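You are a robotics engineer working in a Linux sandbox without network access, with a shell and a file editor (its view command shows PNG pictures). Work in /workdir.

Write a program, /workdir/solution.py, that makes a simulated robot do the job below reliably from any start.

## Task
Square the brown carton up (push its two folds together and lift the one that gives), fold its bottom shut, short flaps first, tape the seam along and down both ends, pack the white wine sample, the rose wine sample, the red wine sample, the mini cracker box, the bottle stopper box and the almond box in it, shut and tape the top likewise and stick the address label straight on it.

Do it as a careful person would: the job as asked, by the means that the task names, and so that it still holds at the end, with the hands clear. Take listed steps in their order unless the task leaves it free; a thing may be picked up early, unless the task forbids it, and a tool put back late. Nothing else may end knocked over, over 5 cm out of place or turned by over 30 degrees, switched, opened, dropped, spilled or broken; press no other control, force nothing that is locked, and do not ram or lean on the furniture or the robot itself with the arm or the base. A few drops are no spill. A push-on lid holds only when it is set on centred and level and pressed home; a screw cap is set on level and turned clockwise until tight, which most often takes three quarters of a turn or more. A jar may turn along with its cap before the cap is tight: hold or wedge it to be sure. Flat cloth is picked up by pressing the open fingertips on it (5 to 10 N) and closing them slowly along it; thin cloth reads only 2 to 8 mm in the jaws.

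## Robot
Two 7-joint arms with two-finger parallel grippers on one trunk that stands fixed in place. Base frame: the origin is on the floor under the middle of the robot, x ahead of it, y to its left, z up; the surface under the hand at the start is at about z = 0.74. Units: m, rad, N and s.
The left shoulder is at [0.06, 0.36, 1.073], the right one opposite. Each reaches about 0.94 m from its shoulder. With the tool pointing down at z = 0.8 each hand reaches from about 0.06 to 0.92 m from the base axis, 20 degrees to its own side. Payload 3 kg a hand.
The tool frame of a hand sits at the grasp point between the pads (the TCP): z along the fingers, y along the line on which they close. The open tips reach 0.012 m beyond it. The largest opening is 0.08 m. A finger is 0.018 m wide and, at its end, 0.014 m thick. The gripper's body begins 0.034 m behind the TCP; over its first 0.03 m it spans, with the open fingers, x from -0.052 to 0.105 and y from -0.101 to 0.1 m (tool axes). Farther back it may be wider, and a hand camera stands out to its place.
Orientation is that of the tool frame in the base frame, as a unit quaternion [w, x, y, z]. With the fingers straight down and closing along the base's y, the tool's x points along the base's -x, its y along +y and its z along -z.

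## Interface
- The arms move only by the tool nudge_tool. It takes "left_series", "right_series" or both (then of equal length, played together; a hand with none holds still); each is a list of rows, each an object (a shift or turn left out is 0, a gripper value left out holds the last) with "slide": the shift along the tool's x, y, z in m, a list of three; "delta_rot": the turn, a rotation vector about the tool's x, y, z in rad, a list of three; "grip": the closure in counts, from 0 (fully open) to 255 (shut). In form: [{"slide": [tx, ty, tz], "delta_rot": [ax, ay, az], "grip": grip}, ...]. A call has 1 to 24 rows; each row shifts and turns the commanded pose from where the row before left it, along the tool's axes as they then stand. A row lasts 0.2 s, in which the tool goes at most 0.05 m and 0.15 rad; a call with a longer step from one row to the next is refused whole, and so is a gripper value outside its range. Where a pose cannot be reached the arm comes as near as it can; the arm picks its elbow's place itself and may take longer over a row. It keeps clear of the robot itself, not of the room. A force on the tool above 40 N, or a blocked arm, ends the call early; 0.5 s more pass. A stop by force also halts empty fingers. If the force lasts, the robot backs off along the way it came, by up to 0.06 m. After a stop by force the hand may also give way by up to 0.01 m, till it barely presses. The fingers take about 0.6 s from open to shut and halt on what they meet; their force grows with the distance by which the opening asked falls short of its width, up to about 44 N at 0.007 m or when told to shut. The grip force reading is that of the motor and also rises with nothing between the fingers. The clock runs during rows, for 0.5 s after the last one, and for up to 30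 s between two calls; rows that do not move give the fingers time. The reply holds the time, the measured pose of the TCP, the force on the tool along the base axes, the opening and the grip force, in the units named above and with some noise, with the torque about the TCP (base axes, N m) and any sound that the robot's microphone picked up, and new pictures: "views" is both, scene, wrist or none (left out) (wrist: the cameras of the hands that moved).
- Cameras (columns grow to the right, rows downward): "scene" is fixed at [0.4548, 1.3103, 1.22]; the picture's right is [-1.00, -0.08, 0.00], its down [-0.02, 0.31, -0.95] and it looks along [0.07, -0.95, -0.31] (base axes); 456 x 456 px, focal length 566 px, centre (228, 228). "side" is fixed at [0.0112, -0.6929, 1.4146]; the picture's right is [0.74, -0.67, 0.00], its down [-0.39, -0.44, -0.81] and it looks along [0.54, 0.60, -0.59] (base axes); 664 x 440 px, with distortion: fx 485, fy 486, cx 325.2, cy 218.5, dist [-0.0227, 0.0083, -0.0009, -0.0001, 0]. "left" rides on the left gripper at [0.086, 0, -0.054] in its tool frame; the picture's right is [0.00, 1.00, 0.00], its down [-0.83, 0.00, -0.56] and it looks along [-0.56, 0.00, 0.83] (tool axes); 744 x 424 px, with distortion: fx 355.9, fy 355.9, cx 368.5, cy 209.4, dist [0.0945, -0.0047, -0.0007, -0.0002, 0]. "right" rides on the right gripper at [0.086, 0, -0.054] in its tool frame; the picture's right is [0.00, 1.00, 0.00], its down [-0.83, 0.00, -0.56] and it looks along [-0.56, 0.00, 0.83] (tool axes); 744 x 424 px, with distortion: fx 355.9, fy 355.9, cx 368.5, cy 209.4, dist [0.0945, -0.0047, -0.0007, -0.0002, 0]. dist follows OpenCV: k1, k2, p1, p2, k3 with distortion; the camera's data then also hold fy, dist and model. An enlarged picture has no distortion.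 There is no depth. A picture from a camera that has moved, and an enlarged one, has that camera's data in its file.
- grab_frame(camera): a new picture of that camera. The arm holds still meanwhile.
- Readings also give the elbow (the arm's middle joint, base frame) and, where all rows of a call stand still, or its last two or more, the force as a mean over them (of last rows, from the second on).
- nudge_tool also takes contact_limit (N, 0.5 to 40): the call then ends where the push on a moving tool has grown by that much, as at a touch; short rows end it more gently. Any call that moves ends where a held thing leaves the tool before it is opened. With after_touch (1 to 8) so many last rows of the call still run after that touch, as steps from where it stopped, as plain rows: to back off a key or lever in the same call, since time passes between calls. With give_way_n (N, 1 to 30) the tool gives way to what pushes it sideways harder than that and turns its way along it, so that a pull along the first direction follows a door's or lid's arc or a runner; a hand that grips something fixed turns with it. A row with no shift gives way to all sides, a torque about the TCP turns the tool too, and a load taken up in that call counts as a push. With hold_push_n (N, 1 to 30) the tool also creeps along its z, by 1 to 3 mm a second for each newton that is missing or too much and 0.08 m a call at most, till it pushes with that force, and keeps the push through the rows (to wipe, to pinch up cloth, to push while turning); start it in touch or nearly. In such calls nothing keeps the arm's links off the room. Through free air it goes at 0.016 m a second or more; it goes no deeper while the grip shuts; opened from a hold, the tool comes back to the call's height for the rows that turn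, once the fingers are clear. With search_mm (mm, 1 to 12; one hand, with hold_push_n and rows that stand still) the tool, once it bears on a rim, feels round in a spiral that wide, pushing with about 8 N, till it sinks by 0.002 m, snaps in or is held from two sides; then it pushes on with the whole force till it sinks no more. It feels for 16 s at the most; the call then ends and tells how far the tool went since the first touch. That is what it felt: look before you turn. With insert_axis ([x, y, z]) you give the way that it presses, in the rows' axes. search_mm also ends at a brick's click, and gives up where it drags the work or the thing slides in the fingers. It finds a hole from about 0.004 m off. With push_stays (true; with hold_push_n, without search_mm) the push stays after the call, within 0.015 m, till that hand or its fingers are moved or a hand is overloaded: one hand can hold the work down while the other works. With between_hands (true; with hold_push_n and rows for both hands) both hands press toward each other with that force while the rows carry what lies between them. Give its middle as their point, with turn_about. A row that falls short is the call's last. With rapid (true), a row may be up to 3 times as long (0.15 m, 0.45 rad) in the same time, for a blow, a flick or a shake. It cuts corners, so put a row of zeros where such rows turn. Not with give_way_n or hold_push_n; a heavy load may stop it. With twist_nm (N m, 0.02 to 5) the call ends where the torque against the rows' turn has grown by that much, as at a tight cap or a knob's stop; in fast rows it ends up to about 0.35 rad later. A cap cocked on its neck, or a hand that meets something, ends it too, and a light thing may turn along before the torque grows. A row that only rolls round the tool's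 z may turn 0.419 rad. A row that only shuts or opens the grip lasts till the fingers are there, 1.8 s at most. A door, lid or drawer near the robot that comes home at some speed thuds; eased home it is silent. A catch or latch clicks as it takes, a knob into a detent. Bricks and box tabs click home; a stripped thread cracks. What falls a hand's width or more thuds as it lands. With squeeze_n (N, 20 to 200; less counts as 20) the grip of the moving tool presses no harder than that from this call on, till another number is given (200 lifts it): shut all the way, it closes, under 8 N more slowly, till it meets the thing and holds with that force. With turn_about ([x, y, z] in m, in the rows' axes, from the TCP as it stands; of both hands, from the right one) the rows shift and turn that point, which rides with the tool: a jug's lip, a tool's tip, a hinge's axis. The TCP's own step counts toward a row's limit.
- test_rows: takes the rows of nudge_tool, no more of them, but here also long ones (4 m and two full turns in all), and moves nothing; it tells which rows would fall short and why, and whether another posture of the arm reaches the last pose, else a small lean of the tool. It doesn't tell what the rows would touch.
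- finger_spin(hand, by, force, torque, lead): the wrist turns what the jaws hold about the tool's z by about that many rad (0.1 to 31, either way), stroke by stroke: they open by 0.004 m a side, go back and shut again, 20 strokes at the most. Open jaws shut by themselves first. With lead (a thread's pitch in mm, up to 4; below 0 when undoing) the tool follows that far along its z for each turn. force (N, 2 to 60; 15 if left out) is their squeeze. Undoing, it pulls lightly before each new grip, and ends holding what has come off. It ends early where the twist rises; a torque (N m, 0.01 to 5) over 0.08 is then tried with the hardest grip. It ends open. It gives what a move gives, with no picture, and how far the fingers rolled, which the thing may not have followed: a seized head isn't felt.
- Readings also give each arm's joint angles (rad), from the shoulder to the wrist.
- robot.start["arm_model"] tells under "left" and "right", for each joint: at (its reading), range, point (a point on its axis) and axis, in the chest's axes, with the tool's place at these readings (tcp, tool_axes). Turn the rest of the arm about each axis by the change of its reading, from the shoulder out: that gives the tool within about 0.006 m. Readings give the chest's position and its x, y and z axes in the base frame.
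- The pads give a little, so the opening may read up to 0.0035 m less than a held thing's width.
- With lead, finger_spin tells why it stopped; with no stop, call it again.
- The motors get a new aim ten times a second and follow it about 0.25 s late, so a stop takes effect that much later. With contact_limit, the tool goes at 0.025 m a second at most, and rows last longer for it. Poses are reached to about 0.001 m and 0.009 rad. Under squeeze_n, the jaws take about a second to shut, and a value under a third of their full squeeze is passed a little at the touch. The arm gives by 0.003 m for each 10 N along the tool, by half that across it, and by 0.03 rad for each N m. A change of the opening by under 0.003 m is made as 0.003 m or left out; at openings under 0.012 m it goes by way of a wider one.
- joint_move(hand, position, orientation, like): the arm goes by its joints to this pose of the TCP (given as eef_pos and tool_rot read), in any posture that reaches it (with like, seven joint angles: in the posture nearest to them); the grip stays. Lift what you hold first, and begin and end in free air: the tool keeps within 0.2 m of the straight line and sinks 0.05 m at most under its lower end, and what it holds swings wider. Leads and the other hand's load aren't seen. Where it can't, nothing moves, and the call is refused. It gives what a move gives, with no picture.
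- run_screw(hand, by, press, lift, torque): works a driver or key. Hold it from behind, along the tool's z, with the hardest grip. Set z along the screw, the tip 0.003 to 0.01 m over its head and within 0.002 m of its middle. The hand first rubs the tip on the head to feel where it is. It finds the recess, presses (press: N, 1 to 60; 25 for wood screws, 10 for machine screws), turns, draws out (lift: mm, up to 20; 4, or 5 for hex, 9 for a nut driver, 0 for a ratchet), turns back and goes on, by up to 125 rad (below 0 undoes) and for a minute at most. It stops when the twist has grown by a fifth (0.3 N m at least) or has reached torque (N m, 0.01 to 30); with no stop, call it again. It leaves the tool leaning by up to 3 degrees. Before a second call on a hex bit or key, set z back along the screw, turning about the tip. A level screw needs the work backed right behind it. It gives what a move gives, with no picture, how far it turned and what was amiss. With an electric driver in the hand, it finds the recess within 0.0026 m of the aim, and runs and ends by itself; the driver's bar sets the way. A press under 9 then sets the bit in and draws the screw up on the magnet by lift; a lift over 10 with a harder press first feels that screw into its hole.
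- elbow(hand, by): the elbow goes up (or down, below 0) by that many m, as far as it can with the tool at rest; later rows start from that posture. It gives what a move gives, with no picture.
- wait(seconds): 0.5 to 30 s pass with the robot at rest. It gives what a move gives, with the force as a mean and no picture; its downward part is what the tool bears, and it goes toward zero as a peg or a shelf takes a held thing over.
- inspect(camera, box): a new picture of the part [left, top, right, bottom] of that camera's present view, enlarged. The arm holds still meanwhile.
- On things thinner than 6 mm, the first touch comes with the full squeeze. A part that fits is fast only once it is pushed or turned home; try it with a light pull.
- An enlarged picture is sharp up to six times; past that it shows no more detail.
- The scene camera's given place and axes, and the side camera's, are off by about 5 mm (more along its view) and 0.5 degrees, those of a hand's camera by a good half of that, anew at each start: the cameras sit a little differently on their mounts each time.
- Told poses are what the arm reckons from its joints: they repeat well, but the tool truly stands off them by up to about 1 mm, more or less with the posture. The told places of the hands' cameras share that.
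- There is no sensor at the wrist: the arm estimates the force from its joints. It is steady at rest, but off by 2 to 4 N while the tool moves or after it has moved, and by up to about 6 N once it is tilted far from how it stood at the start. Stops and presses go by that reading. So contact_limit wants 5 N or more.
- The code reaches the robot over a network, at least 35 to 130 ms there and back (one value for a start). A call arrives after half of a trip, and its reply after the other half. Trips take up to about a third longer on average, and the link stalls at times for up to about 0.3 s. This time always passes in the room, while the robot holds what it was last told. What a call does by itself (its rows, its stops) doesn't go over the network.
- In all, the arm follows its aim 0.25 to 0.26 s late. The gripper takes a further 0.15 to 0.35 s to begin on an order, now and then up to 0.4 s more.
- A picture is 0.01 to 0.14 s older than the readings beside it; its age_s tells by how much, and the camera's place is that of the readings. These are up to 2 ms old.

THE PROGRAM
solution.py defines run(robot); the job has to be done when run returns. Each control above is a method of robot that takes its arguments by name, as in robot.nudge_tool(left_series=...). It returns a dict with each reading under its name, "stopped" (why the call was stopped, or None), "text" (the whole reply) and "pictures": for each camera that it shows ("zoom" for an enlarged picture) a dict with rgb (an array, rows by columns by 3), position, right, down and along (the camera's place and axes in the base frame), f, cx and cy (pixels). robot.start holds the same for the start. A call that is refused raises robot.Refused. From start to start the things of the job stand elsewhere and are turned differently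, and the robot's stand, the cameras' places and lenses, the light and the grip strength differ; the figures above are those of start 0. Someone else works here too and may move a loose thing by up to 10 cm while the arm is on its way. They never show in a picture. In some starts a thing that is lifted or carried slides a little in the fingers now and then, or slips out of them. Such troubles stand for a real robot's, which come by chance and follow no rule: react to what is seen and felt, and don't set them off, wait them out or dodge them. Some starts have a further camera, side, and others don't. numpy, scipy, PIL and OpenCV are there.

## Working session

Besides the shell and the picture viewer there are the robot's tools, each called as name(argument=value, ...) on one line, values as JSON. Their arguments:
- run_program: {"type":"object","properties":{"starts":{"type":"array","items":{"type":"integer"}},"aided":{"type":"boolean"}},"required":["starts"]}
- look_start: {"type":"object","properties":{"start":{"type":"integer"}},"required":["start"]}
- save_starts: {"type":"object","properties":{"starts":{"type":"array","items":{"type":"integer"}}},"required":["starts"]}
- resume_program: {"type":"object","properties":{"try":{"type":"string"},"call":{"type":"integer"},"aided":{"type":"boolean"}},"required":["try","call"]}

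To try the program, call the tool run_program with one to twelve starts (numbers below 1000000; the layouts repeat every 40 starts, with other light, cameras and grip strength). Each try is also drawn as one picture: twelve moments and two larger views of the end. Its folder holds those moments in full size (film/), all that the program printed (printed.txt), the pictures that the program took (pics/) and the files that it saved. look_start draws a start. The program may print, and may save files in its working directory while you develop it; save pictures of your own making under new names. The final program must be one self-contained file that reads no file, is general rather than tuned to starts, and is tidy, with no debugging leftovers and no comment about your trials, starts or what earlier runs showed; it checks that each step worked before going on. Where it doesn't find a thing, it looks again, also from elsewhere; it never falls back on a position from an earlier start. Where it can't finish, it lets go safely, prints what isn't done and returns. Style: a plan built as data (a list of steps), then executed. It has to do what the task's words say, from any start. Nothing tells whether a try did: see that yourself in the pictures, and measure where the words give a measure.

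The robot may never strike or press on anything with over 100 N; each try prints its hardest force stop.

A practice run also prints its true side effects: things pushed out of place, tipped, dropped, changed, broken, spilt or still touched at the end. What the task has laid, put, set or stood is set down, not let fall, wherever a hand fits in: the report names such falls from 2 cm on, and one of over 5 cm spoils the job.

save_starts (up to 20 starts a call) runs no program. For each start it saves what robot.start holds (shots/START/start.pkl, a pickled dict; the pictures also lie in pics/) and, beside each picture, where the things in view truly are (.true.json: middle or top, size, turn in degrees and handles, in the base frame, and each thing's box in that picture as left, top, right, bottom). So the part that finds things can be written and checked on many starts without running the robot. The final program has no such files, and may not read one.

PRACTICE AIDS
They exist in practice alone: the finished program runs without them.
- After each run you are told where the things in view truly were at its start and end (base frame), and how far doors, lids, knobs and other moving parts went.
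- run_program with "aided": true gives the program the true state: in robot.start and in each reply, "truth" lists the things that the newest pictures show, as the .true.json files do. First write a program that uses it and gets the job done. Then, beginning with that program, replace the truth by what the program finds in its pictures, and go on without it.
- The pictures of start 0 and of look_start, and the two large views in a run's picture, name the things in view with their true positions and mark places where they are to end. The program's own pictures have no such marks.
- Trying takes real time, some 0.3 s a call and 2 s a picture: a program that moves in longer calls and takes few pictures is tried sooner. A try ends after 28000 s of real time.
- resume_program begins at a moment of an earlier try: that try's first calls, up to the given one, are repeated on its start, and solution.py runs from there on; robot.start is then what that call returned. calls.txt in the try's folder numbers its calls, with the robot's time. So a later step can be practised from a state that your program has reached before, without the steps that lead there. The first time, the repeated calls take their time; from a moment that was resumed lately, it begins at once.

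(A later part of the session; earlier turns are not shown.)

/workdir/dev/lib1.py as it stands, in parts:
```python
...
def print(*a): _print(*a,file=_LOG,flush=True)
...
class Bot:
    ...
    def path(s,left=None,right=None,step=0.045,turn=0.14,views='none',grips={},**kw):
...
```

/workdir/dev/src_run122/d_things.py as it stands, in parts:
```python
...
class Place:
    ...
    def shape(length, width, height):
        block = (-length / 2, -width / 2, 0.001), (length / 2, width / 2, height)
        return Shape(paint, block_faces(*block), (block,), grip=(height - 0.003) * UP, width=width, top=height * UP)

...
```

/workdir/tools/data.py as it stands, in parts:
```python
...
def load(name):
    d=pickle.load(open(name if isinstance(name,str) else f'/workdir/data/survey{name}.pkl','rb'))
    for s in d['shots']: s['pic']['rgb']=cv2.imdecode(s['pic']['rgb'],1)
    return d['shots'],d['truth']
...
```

View /workdir/runs/122_start315/film.png

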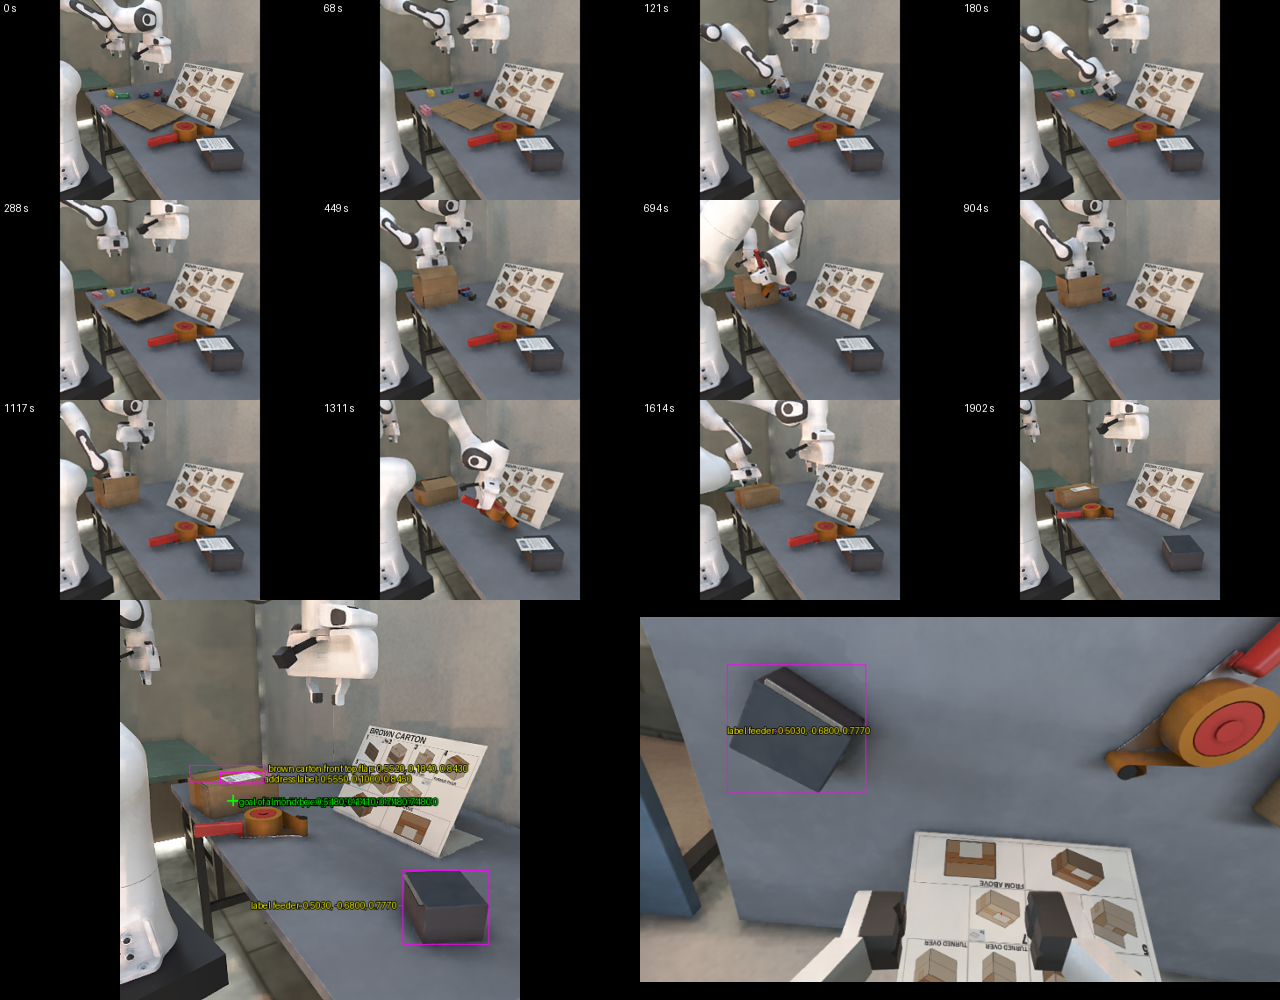

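```bash
cd /workdir; sed -n '/^def gun_fits/,$p' src/j_tape.py
```

```text
def gun_fits(job, gun, gap):
    """Whether the gun has room to lie at a place. Its handle may overhang the table."""
    body = gun.outer(grid((-0.04, 0.15), (-0.06, 0.06), 0))
    return covered(body, job.eyes.places["table"], -gap).all() and room(place_balls(gun), job.eyes.others(GUN)) > gap


def turning_way(gun, hold, flat):
    """Three ways: they lift an upturned gun till it hangs, spin it and take it along, and lay it on its underside."""
    def arc(foot, advance, angle):
        return foot + (1 - cos(angle)) * advance + (TABLE + 0.31 - foot[2]) * sin(angle) * UP

    p, rotation = hold.pose(gun)
    last = flat.outer(gun.shape.grip * (1, -1, 1)) + 0.003 * UP, aimed(-UP, -hold.end * flat.along)
    laying = [(arc(last[0], 0.2 * flat.along, a), turn(flat.across, -0.42 * a) @ last[1]) for a in range(90, -1, -10)]
    advance = np.clip((laying[0][0] - p) @ gun.along, 0.1, 0.2) * gun.along
    lifting = [(arc(p, advance, a), rotation) for a in range(0, 91, 15)]
    tops = np.linspace(lifting[-1][0], laying[0][0], 4)
    return lifting, [(top, pose[1]) for top, pose in zip(tops, hold.onward(gun, last))], laying


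def turning_ways(job, gun):
    """Holds, places and ways for turning an upturned gun over, the nearest places first."""
    others = job.eyes.others(GUN)
    holds = [hold for hold in PLAIN_HOLDS if hold.suits(job.rig, gun, others)]
    flats = [Place(gun.at(*p[:2]), gun.yaw + p[2], FLAT_GUN)
             for p in grid(*[np.linspace(-0.2, 0.2, 11)] * 2, range(0, 360, 30))]
    flats.sort(key=lambda flat: math.dist(flat.at(0.065), gun.at(0.065)) + 0.001 * abs(wrap(flat.yaw)))
    for flat, hold in product(flats, holds):
        if (all(0.38 < stretch(hold.hand, flat.at(along)) < 0.76 for along in (-0.135, 0.065))
                and gun_fits(job, flat, 0.01)):
            lifting, hanging, laying = turning_way(gun, hold, flat)
            way = lifting + hanging + laying
            balls = np.vstack([hand_balls(0.05, *way), carried(HANGING_BALLS, *hanging[1:])])
            if abs(hold.twist(way[-1])) < 150 and room(balls, others) > 0.001 and job.rig.comfort(hold.hand, way) > 0.1:
                yield hold, flat, way


def turn_gun(job):
    """Turns an upturned gun over by the handle's end, which pivots between the pads. Tells whether there was room."""
    rig = job.rig
    for hold, flat, way in turning_ways(job, job.eyes.places[GUN]):
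        log('    NOTE turn', hold.hand, flat.middle[:2], '%.0f' % flat.yaw)  # dev
        if take(job, GUN, [hold], way[-1]):
            rig.move(hold.hand, *way[1:], pace=0.012, swing=0.1, pressing=True)
            job.eyes.places[GUN], job.held = flat, None
            rig.grip({hold.hand: OPEN})
            rig.shift(hold.hand, -0.06 * way[-1][1][:, 2], pace=0.005)
            job.eyes.locate(GUN)
        return True
    return False


def gun_suits(job, gun, *more):
    """Whether the right hand can take the gun from a place to the box, among the things on the table and some more."""
    return GUN_HOLD.suits(job.rig, gun, [*job.eyes.others(GUN), *more], ready_pose(job.spot))


def put_gun_away(job, coming):
    """Sees to it that the gun lies flat where it is easy to take, and out of the way of a coming stage."""
    busy = busy_room(coming(job))
    for _ in range(9):
        gun = job.eyes.places[GUN]
        if gun.shape is FLAT_GUN and room(busy, [gun]) > 0.002 and gun_suits(job, gun, job.spot):
            return
        if not (gun.shape is FLAT_GUN and move_thing(job, GUN, busy) or gun.shape is UPTURNED_GUN and turn_gun(job)
                or drag_thing(job, GUN)):
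            job.eyes.locate(GUN)
            break
    raise Trouble("the tape gun cannot be got at")


def press_flaps_shut(rig, box):
    shut = box.at(-0.02, 0, TIP - 0.004), aimed(-UP, -box.along)
    rig.grip({LEFT: OPEN})
    rig.swing(LEFT, moved(shut, 0.13 * UP + 0.12 * box.across), moved(shut, 0.1 * UP), shut)
    rig.move(LEFT, moved(shut, 0.1 * UP), moved(shut, 0.05 * UP))
    rig.move(LEFT, shut, pace=0.005, pressing=True)


def steady_box(rig, box):
    """Takes the left hand off the seam, and has it hold the box by its left flap."""
    rotation = leaning(box.across, 40, box.across)
    steady = box.at(-0.02, 0.055, 0.003) - TIP * rotation[:, 2], rotation
    rig.shift(LEFT, 0.04 * UP, pace=0.01)
    rig.shift(LEFT, 0.03 * UP + 0.05 * box.across - 0.03 * box.along)
    rig.move(LEFT, moved(steady, 0.04 * UP + 0.02 * box.across - 0.03 * box.along), moved(steady, 0.015 * UP))
    rig.move(LEFT, steady, pace=0.002, pressing=True)


def gun_shift(job):
    """How far the gun has slid and tipped in the hand, beyond what may be an error of the picture."""
    seat = job.eyes.gun_seat()
    slid, tipped = seat - np.clip(seat, (-0.002, -1), (0.002, 1))
    job.held = GUN, replace(GUN_HOLD, offset=min(slid, 0))
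    return slid, tipped


def straighten_gun(rig, box):
    """From behind the box, lays the gun's plate against the box's side, which turns it back between the pads."""
    (_, corner, behind), beside = coming_way(box), passing_pose(box, 0.075, 0.16)
    rig.move(RIGHT, corner, beside, pace=0.028)
    rig.move(RIGHT, passing_pose(box, 0.075, WIDTH / 2 + ROLLER[2] + 0.003), pace=0.004)
    rig.move(RIGHT, beside, corner, behind, pace=0.028)


def roller_lag(rig, width):
    """How far the roller is held off from its aim: the arm gives, and the handle prises the fingers wider apart."""
    now, sent = (p + rotation @ NOSE for p, rotation in (rig.pose(RIGHT), rig.aim[RIGHT]))
    return math.dist(now, sent) + 8 * max(0, rig.width(RIGHT) - width - 0.0003)


def roll_tape(job, slid, tipped):
    """Rolls the tape up the far end, along the seam and down the near end, and cuts it there."""
    rig, box, width = job.rig, replace(job.box), job.rig.width(RIGHT)
    give = np.interp(rig.squeeze(RIGHT), [24, 36], [0.003, 0])  # a weak grip yields, so the hand presses farther

    def at(along, up, lean):
        p, rotation = roller_pose(box, along, up, lean)
        return p - slid * rotation[:, 0], rotation @ turn(ACROSS, -tipped)

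    def round_corner(stops, outward, pace):
        """Eases off while the roller is caught, and takes the box to reach that much farther."""
        rig.move(RIGHT, *(at(*stop) for stop in stops), pace=pace, pressing=True)
        for _ in range(5):
            log('    lag %.1f' % (1000 * roller_lag(rig, width)))  # dev
            if roller_lag(rig, width) < 0.009:
                return
            box.middle = box.middle + outward
            rig.move(RIGHT, at(*stops[-1]), pressing=True)

    for more in np.interp(rig.squeeze(RIGHT), [21, 24], [0.008, 0]), 0.01, 0.015:
        presses = -0.018, -0.01, -0.004, 0, 0.004, *span(0.004, 0.007 + give + more, 0.008)
        rig.move(RIGHT, *(at(WALL - press, -START, -5) for press in presses), pace=0.028, pressing=True)
        if rig.heard("rip"):  # the tape's end has stuck
            break
    round_corner([(WALL - 0.005 - 2 * give - more, 0.004 - START, -5), (WALL - 0.005 - 3 * give - more, -0.01, -5),
                  *((CORNER + (0.007 - more) * cos(a) - 3 * give, 0.002 + 0.01 * sin(a), min(7, a / 5))
                    for a in range(0, 91, 15)),
                  (0.108, 0.011, 4)], 0.0015 * UP, 0.004)
    rig.move(RIGHT, at(0.095, 0.0105, 0), pace=0.004, pressing=True)
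    box.middle = job.box.middle
    slid += at(0.095, 0.0135, 0)[0][2] - rig.pose(RIGHT)[0][2]  # the roller rests on the flaps: its height tells
    log('    NOTE felt %.1f' % (1000 * slid))  # dev
    steady_box(rig, box)
    rig.move(RIGHT, *(at(s, 0.01, np.interp(s, [-CORNER, 0.03, 0.095], [48, 8, 0]))
                      for s in span(0.095, -CORNER, 0.01)),
             pace=0.02, pressing=True)
    round_corner([*((-CORNER - 0.012 * sin(a), 0.002 + 0.009 * cos(a), 48 + a / 3) for a in span(0, 90, 15)),
                  (-WALL + 0.003, -0.005, STEEP)], -0.003 * box.along, 0.008)
    press = 0.005 + give
    rig.move(RIGHT, at(-WALL + press - 0.001, -0.004, STEEP), at(-WALL + press, 2 * give - DOWN, STEEP),
             pace=0.004, pressing=True)
    log('    NOTE wall %.0f w%.1f' % (1000 * roller_lag(rig, width), give / 0.003))  # dev
    job.rolled = True
    for first, last in ((STEEP, 37), (37, 31)):
        rig.move(RIGHT, *(at(-WALL + np.interp(a, [43, STEEP], [0.003 + 3 * give, press]), give - DOWN, a)
                          for a in span(first, last, 2)), pace=0.008, pressing=True)
        if rig.heard("snap"):
            break
    rig.move(RIGHT, at(-WALL - 0.008, -DOWN, 37), *(roller_pose(box, *stop) for stop in LEAVING),
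             *low_way(job, [roller_pose(box, *LEAVING[1]), ready_pose(job.box)])[::2], pace=0.028)


def fetch_gun(job):
    """Brings the gun upright beside the box, while the left hand holds the flaps shut."""
    rig, ready = job.rig, ready_pose(job.box)
    if not take(job, GUN, [GUN_HOLD], ready):
        raise Trouble("the tape gun does not lie ready")
    press_flaps_shut(rig, job.box)
    carry(job, *GUN_HOLD.onward(job.eyes.places[GUN], ready))
    rig.call("elbow", hand=RIGHT, by=1.29 - rig.reading["right_elbow"][2])  # under a lower elbow the wrist flips


def use_gun(job):
    """Takes the gun round the box's far end and along the seam, unless it has slid in the hand, and back again."""
    rig, way = job.rig, [job.rig.aim[RIGHT], *coming_way(job.box)[1:]]
    if gun_shift(job)[0] < -0.03:
        return
    rig.move(RIGHT, *way[1:], pace=0.028)
    slid, tipped = gun_shift(job)
    if tipped > 3 or rig.squeeze(RIGHT) < 23:  # in a weak grip its own weight tips the gun
        straighten_gun(rig, job.box)
        slid, tipped = gun_shift(job)
    if abs(slid) < 0.004 and abs(tipped) < 15:
        roll_tape(job, slid, tipped)
    else:
        rig.move(RIGHT, *(moved(pose, 0.02 * UP) for pose in way[::-1]), pace=0.028)
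    gun_shift(job)


def is_taped(job):
    job.eyes.box(HANDS, CREASED, SHUT)
    return job.rolled and job.eyes.tape()


def tape_seam(job, coming):
    """Tapes the box's upper seam, and lays the gun clear of a coming stage."""
    if is_taped(job):
        return
    put_gun_away(job, lambda job: taping_stage(job.box))
    centre_box(job)
    fetch_gun(job)
    use_gun(job)
    put_at(job, gun_parking(job, busy_room(coming(job))) or job.eyes.places[GUN])
    job.rig.shift(LEFT, 0.02 * UP + 0.01 * job.box.across, 0.12 * UP + 0.15 * job.box.across)
    job.rig.move(LEFT, watch_pose(LEFT, job.box))
    if not is_taped(job):
        raise Trouble("the tape has a gap" if job.rolled else "the tape gun has slid in the hand")
    tape_pictures(job.box)  # dev
```

```bash
cd /workdir; for s in 315 280; do grep -n -i "force\|stopp" runs/122_start$s/calls.txt | head -5 | cut -c1-250; done; sed -n 100,104p runs/122_start280/calls.txt | cut -c1-300; cat tools/rec.py; ls tools
```

```text
100 190.8 s nudge_tool
101 192.3 s joint_move
102 196.5 s joint_move
103 198.3 s nudge_tool
104 202.2 s nudge_tool
"""views from the pictures of a final-build run"""
exec(open('/workdir/tools/vis.py').read())
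import json,glob,os
def compare(*a,**k): pass
def rec_view(eyes,run,name):
    d=json.load(open(f'/workdir/runs/{run}/pics/{name}.json'))
    pic={k:(np.array(v) if isinstance(v,list) else v) for k,v in d.items()}
    pic['rgb']=cv2.imread(f'/workdir/runs/{run}/pics/{name}.png')[...,::-1].copy()
    v=View(eyes.cameras[name.split('_')[1]],pic)
    M=np.column_stack([(0,1,0),(-.83,0,-.56),(-.56,0,.83)]); R=v.told@M.T; p=pic['position']-R@(.086,0,-.054)
    v.hide(carried(finger_balls(.08),(p,R))); return v
def rec_names(run): return sorted((os.path.basename(f)[:-4] for f in glob.glob(f'/workdir/runs/{run}/pics/*.png')),key=lambda n:int(n.split('_')[0]))
def rec_eyes(run):
    eyes=Eyes(None); names=[n for n in rec_names(run) if not n.startswith('000')][:8]
    eyes.learn([rec_view(eyes,run,n) for n in names]); return eyes
all.sh
build.py
data.py
env.py
fe.py
final.py
fs.py
g.sh
h1.py
hs.py
k1.py
kin.py
l.sh
last.sh
lay.py
lb.py
lg.sh
n2.py
n3.py
ortho.py
p3.py
p5.py
p6.py
p7.py
rec.py
same.py
sh.py
sheet.py
sub.py
sum.sh
summ.py
t.sh
t6.py
tb.py
tl.py
tri.py
v5.py
vis.py
w.sh
wk.py
wrap.py
```

```bash
cd /workdir; sed -n '/    def tape(/,/^    def /p' src/f_eyes.py; sed -n '/^def tape_/,/^[a-z]/p' src/f_eyes.py src/e_views.py; cat tools/ortho.py | head -40; sed -n '/^def tape_pictures/,/^def /p' src/z_dev.py; python3 - <<'E'
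import glob,os
n=sorted((os.path.basename(f)[:-4] for f in glob.glob('/workdir/runs/122_start313/pics/*.png')),key=lambda n:int(n.split('_')[0])); print(n[-45:])
E
```

```text
    def tape(self):
        """Whether tape lies all along the seam and down both ends."""
        box, far = self.places["carton"], far_hand(self.places["carton"])
        tops, ends = [], []
        for hand, end in ((far, 1), (OTHER[far], -1)):
            outward = unit(end * box.along + 0.4 * SIDE[hand] * box.across)
            self.rig.swing(hand, (box.at(0.14 * end, 0.09 * SIDE[hand], 0.1), leaning(outward, 10, outward)))
            view = self.view(hand)
            self.rig.swing(hand, watch_pose(hand, box))
            tops.append(seam_contrast(view, box))
            ends.append(seam_contrast(view, box, end * CORNER, np.linspace(-0.012, -0.024, 4)))
            log('    tape', end, np.round(tops[-1][::2] * 100).astype(int), np.round(100 * seam_contrast(view, box, end * CORNER, 0.003 - np.arange(0.01, 0.08, 0.005))).astype(int))  # dev
        return np.concatenate([np.max(tops, 0), *ends]).min() > 0.07

    def stuck_label(self):
import pickle,sys,numpy as np,cv2
sys.path.insert(0,'tools'); from sheet import sheet
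def proj(c,P):
    d=P-c['position']; z=d@c['along']; x=d@c['right']/z; y=d@c['down']/z
    k=c.get('dist',np.zeros(5)); r2=x*x+y*y; g=1+k[0]*r2+k[1]*r2*r2
    u=c['cx']+c['f']*(x*g+2*k[2]*x*y+k[3]*(r2+2*x*x)); v=c['cy']+c.get('fy',c['f'])*(y*g+k[2]*(r2+2*y*y)+2*k[3]*x*y)
    bad=(z<0.01)|(r2>2.5); u[bad]=-1; v[bad]=-1
    return u,v
def ortho(c,res=0.004):
    xs=np.arange(1.25,0.15,-res); ys=np.arange(0.95,-0.95,-res)
    P=np.stack([*np.meshgrid(xs,ys,indexing='ij'),np.full((len(xs),len(ys)),0.745)],-1)
    u,v=proj(c,P); return cv2.remap(c['rgb'][...,::-1].copy(),u.astype('f4'),v.astype('f4'),cv2.INTER_LINEAR)
if __name__=='__main__':
    ims=[];L=[]
    for s in sys.argv[1:]:
        st=pickle.load(open(f'shots/{s}/start.pkl','rb')); o=None
        for n in ('side','scene'):
            i=ortho(st['pictures'][n])
            if o is None: o=i
            else:
                g=o.astype(int); m=(g.sum(2)==0)|((g.min(2)>135)&(i.sum(2)>0)); o[m]=i[m]
        for x in (0.3,0.6,0.9): cv2.line(o,(0,int((1.25-x)/0.004)),(999,int((1.25-x)/0.004)),(255,255,0),1)
        for y in (-.6,-.3,0,.3,.6): cv2.line(o,(int((0.95-y)/0.004),0),(int((0.95-y)/0.004),999),(255,255,0),1)
        ims.append(o);L.append(s)
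    sheet(ims,'view/a.png',4,440,L)
def tape_pictures(box):
    if ZOOMS:
        zoom('scene', box.at(0, 0, -0.02), 0.17)
def label_report(box):
['359_left', '365_left', '367_left', '375_right', '390_left', '395_left', '397_left', '401_right', '411_left', '416_left', '418_left', '422_right', '432_left', '435_left', '436_right', '448_right', '461_left', '462_right', '471_left', '472_right', '473_left', '474_right', '475_left', '476_right', '480_right', '482_right', '493_right', '495_right', '510_right', '518_right', '522_left', '523_right', '525_left', '528_right', '530_left', '531_right', '532_left', '533_right', '536_right', '558_left', '559_right', '560_left', '561_right', '574_left', '575_right']
```

```bash
cd /workdir; cat > tools/ends.py <<'E'
"""contact sheet of the last tape checks (bottom, top) and the label of final-build runs"""
import sys,json,glob,os,numpy as np,cv2
def info(run):
    out=[]
    for f in glob.glob(f'runs/{run}/pics/*.json'):
        n=os.path.basename(f)[:-5]; d=json.load(open(f))
        if 'position' in d and not n.startswith('000'): out.append((int(n.split('_')[0]),n,d))
    return sorted(out,key=lambda t:t[0])
ref=json.load(open('runs/122_start313/pics/525_left.json'))
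def checks(run):
    I=info(run); c=[t for t in I if abs(t[2]['along'][2]-ref['along'][2])<.012 and abs(t[2]['right'][2])<.02]
    z=ref['position'][2]
    return [t for t in c if abs(t[2]['position'][2]-z-.084)<.012],[t for t in c if abs(t[2]['position'][2]-z)<.012],I
if __name__=='__main__':
    rows=[]
    for s in sys.argv[2:]:
        run=f'{sys.argv[1]}_start{s}'; b,t,I=checks(run); row=[]
        for k,n,d in b[-2:]+t[-2:]+I[-1:]:
            im=cv2.imread(f'runs/{run}/pics/{n}.png')[0:424,130:614]; im=cv2.resize(im,(300,263),interpolation=cv2.INTER_AREA)[::-1,::-1].copy()
            cv2.putText(im,f'{s} {n}',(3,14),0,.45,(0,255,255),1); row.append(im)
        while len(row)<5: row.append(row[0]*0)
        rows.append(np.hstack(row)); print(s,len(b),len(t))
    cv2.imwrite('view/a.png',np.vstack(rows))
E
python3 tools/ends.py 122 313 315 317 280
```

```text
313 2 2
315 6 14
317 2 2
280 2 2
```

View /workdir/view/a.png

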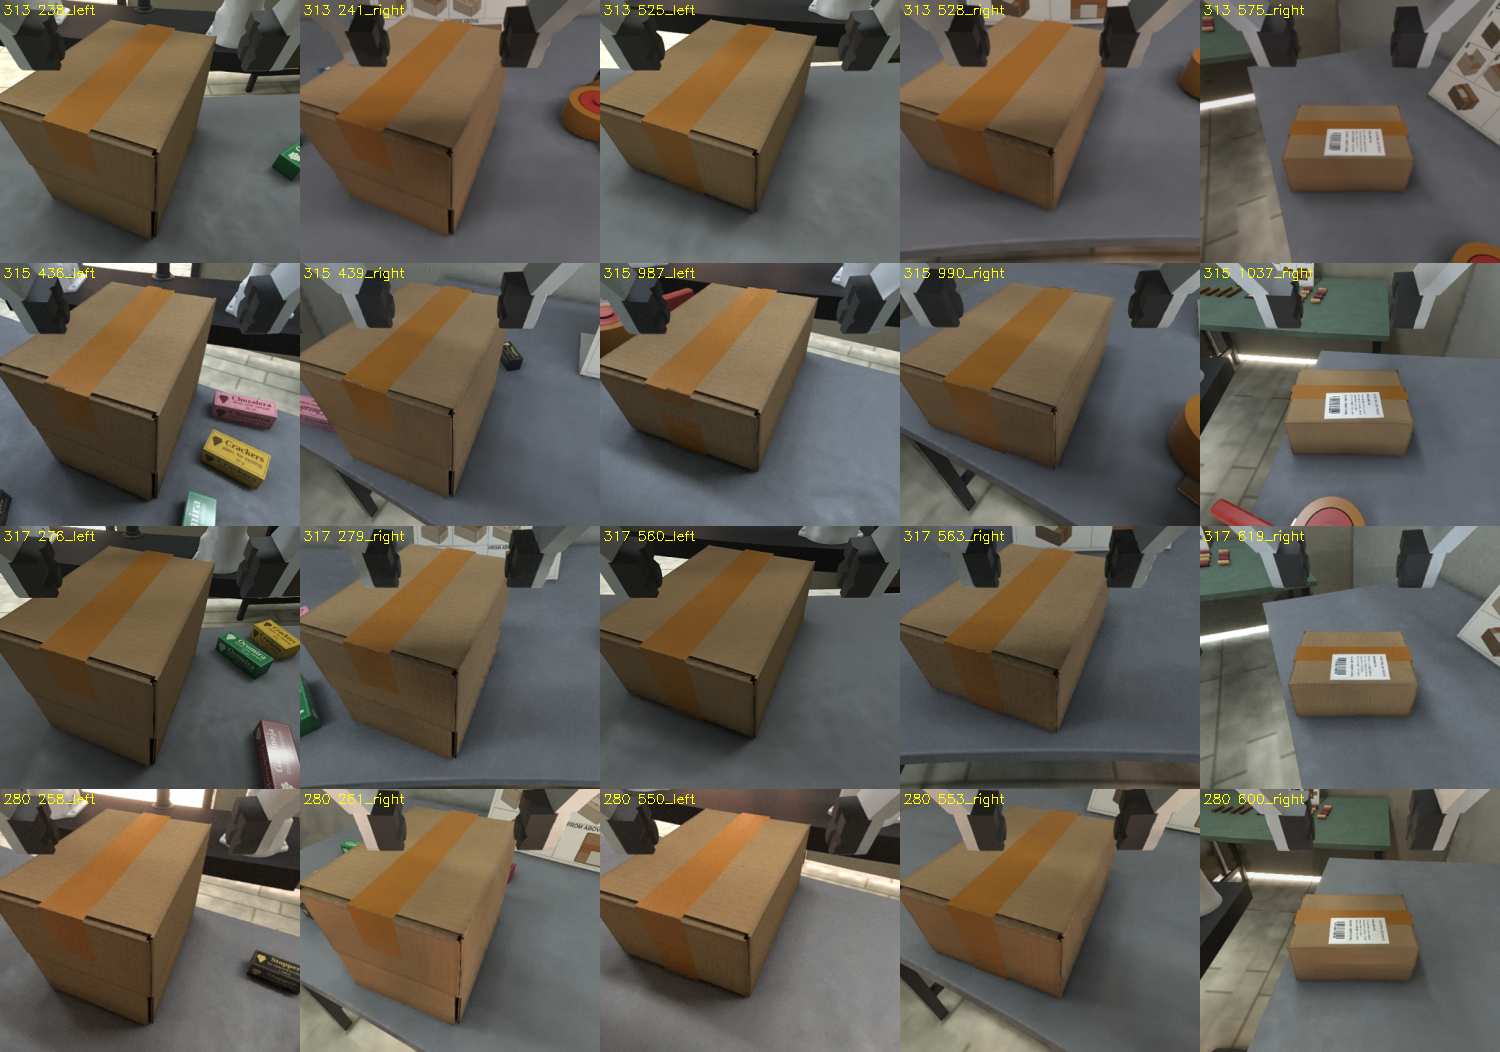

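```bash
cd /workdir; python3 tools/ends.py 122 281 282 287 292 298 306 307 309; python3 -c "
import cv2,numpy as np
i=cv2.imread('view/a.png'); h=i.shape[0]//2; i=np.hstack([i[:h],i[h:]]); cv2.imwrite('view/a.png',cv2.resize(i,None,fx=.64,fy=.64,interpolation=cv2.INTER_AREA))"
cat > /tmp/c.py <<'E'
import sys; sys.path.insert(0,'tools')
from ends import *
run='122_start315'; b,t,I=checks(run); row=[]
for k,n,d in b+t:
    im=cv2.imread(f'runs/{run}/pics/{n}.png')[0:424,130:614]; im=cv2.resize(im,(300,263),interpolation=cv2.INTER_AREA)[::-1,::-1].copy()
    cv2.putText(im,n,(3,14),0,.45,(0,255,255),1); row.append(im)
row=row[0:2]+row[4:8]+row[10:12]+row[14:16]+row[18:20]
cv2.imwrite('view/b.png',np.vstack([np.hstack(row[:6]),np.hstack(row[6:])]))
print([n for k,n,d in b+t])
E
python3 /tmp/c.py
```

```text
281 2 2
282 2 2
287 2 2
292 2 2
298 2 2
306 2 2
307 2 2
309 2 2
['344_left', '347_right', '360_left', '363_right', '436_left', '439_right', '749_left', '752_right', '808_left', '811_right', '823_left', '826_right', '887_left', '890_right', '902_left', '905_right', '945_left', '948_right', '987_left', '990_right']
```

View /workdir/view/a.png

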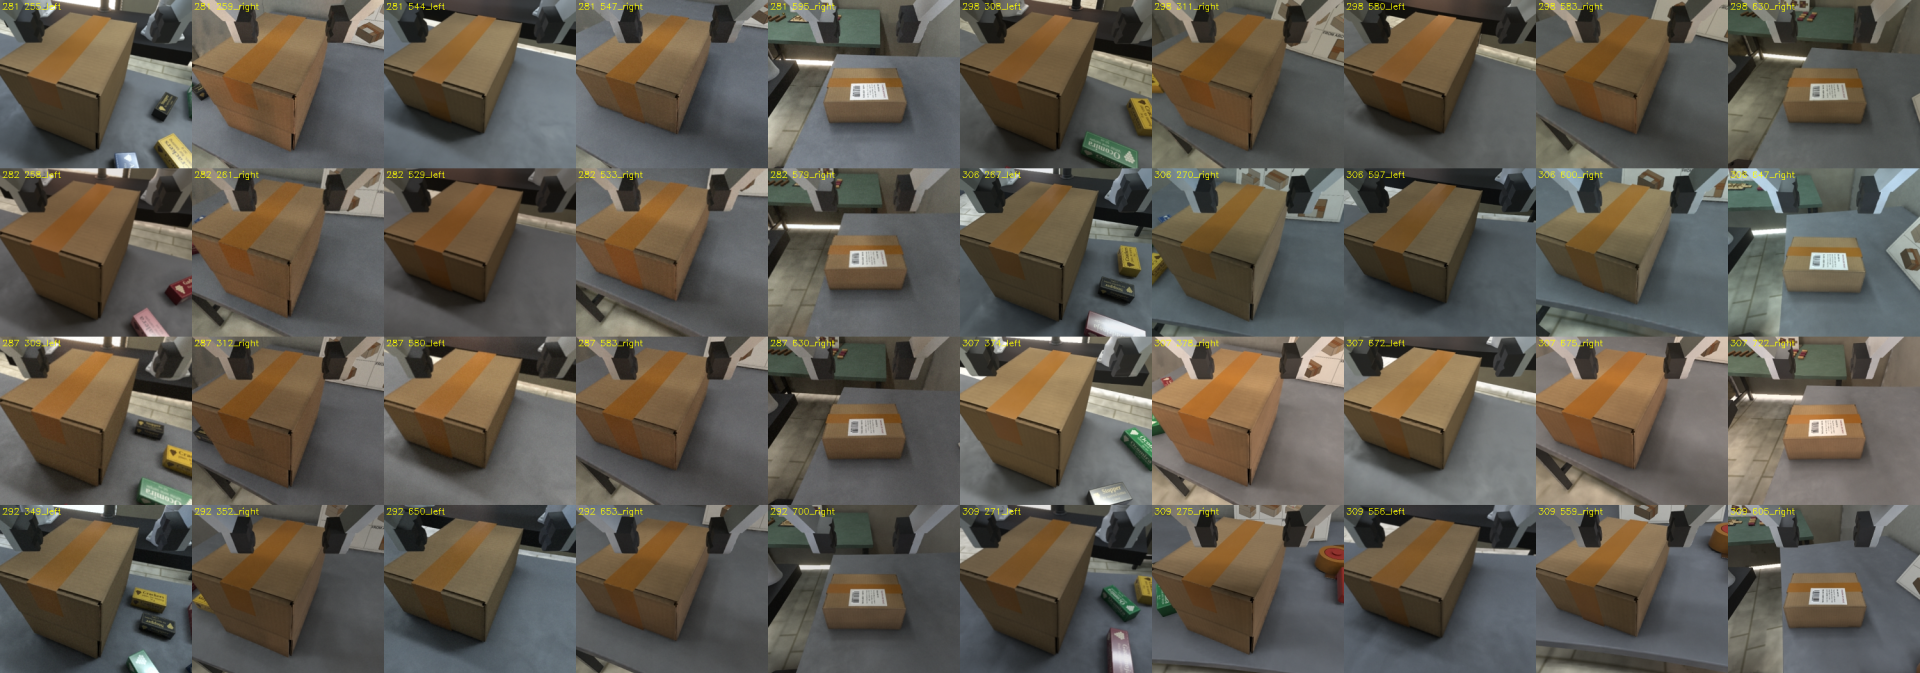

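View /workdir/view/b.png

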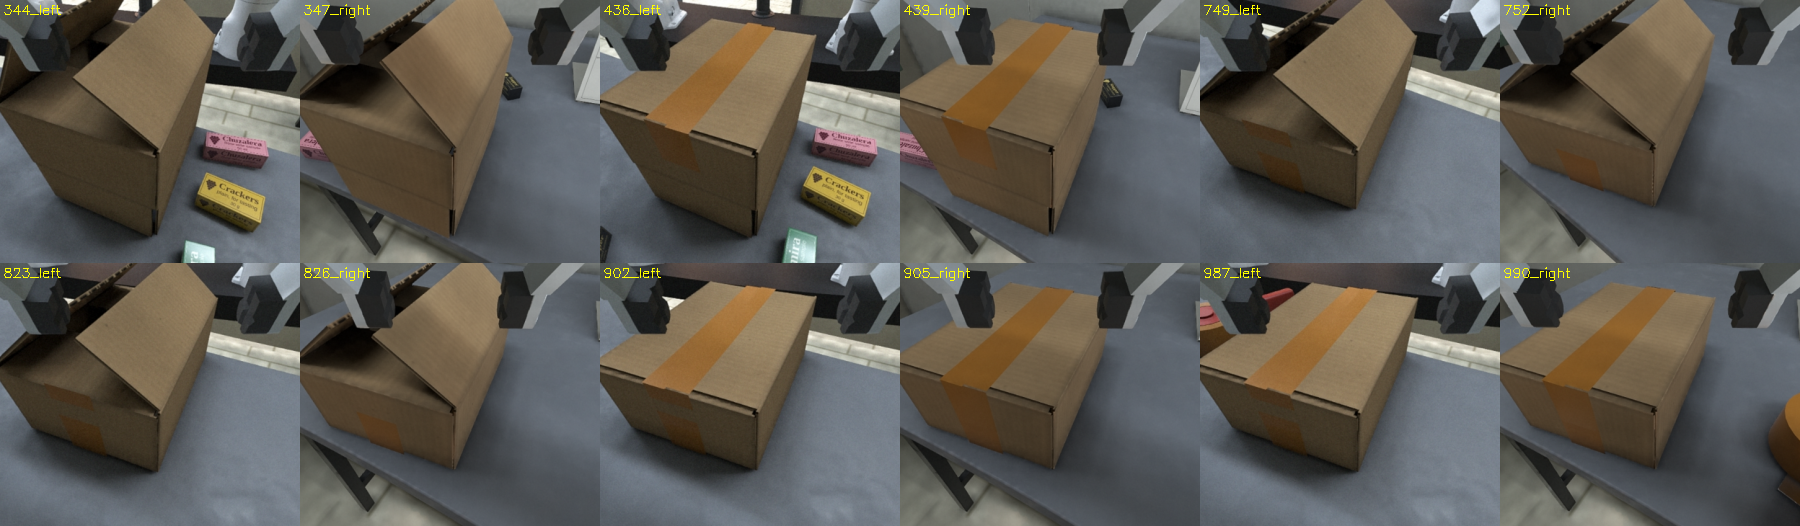

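```bash
cd /workdir; sed -n 1,40p src/j_tape.py; sed -n '/^def seam_contrast/,/^[a-z]/p' src/*.py; python3 - <<'E'
import cv2,numpy as np
r='/workdir/runs/122_start315/pics/'
ims=[cv2.resize(cv2.imread(r+n+'.png')[::-1,::-1][170:340,160:400],None,fx=2,fy=2,interpolation=cv2.INTER_CUBIC) for n in ('749_left','823_left','902_left','987_left')]
cv2.imwrite('/workdir/view/a.png',np.clip(np.hstack(ims)*1.8,0,255).astype('u1'))
E
```

```text
# ---------------------------------------------------------------- taping
# The right hand holds the gun upright from the side and draws it from the far end toward the robot.

WALL, START, DOWN, STEEP = CORNER + ROLLER_RADIUS, 0.042, 0.046, 78
NOSE = IN_HAND @ (ROLLER - GRIP)
LEAVING = (-WALL - 0.025, -DOWN, 38), (-WALL - 0.035, -0.035, 35, 0.15)
GUN_BALLS = np.array([(*IN_HAND @ (vec(x, y, 0.029) - GRIP), radius) for x, y, radius in
                      ((0.036, 0.009, 0.058), (0.125, -0.036, 0.036), (-0.14, -0.018, 0.02))])
HANGING_BALLS = np.array([(0, 0, 0.17, 0.07), (0, 0, 0.26, 0.05)])


def roller_pose(box, along, up, lean, aside=0.0):
    """The hand's pose with the roller's middle at a place of the box, the handle leaning toward the robot."""
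    rotation = aimed(box.across, UP * cos(lean) - box.along * sin(lean))
    return box.at(along, -aside, up) - rotation @ NOSE, rotation


def ready_pose(box):
    """The gun upright beside the box, its roller low over the table."""
    return roller_pose(box, 0, TABLE + 0.08 - box.middle[2], 20, 0.16)


def passing_pose(box, along, aside):
    """The gun upright at a place beside the box, its roller level with the walls."""
    return roller_pose(box, along, min(-0.035, TABLE + 0.1 - box.middle[2]), 0, aside)


def coming_way(box):
    """The gun's way, low over the table, from beside the box to behind its far end."""
    return [ready_pose(box), *(passing_pose(box, WALL + 0.025, aside) for aside in (0.15, 0.015))]


def taping_stage(box):
    stops = (WALL, -START, -5), (WALL, 0.002, -5), (0.03, 0.01, 8), (-CORNER, 0.01, 48), (-WALL, -DOWN, STEEP), *LEAVING
    way = coming_way(box) + [roller_pose(box, *stop) for stop in stops]
    return Stage([(RIGHT, 0.022, way + way[:1])], [carried(GUN_BALLS, *way[1:])])


def seam_contrast(view, box, along=np.linspace(-0.11, 0.11, 23), up=0.003):
    """How much the hue on both sides of the seam differs from that of the card farther out."""
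    across = (-0.055, -0.047, 0.047, 0.055, -0.01, -0.007, 0.007, 0.01)
    hues = view.colours(box.outer(grid(along, across, up)).reshape(len(across), -1, 3))[0][..., 1:]
    return np.linalg.norm([hues[4:6].mean(0), hues[6:].mean(0)] - np.median(hues[:4], 0), axis=2).min(0)


def far_hand(box):
```

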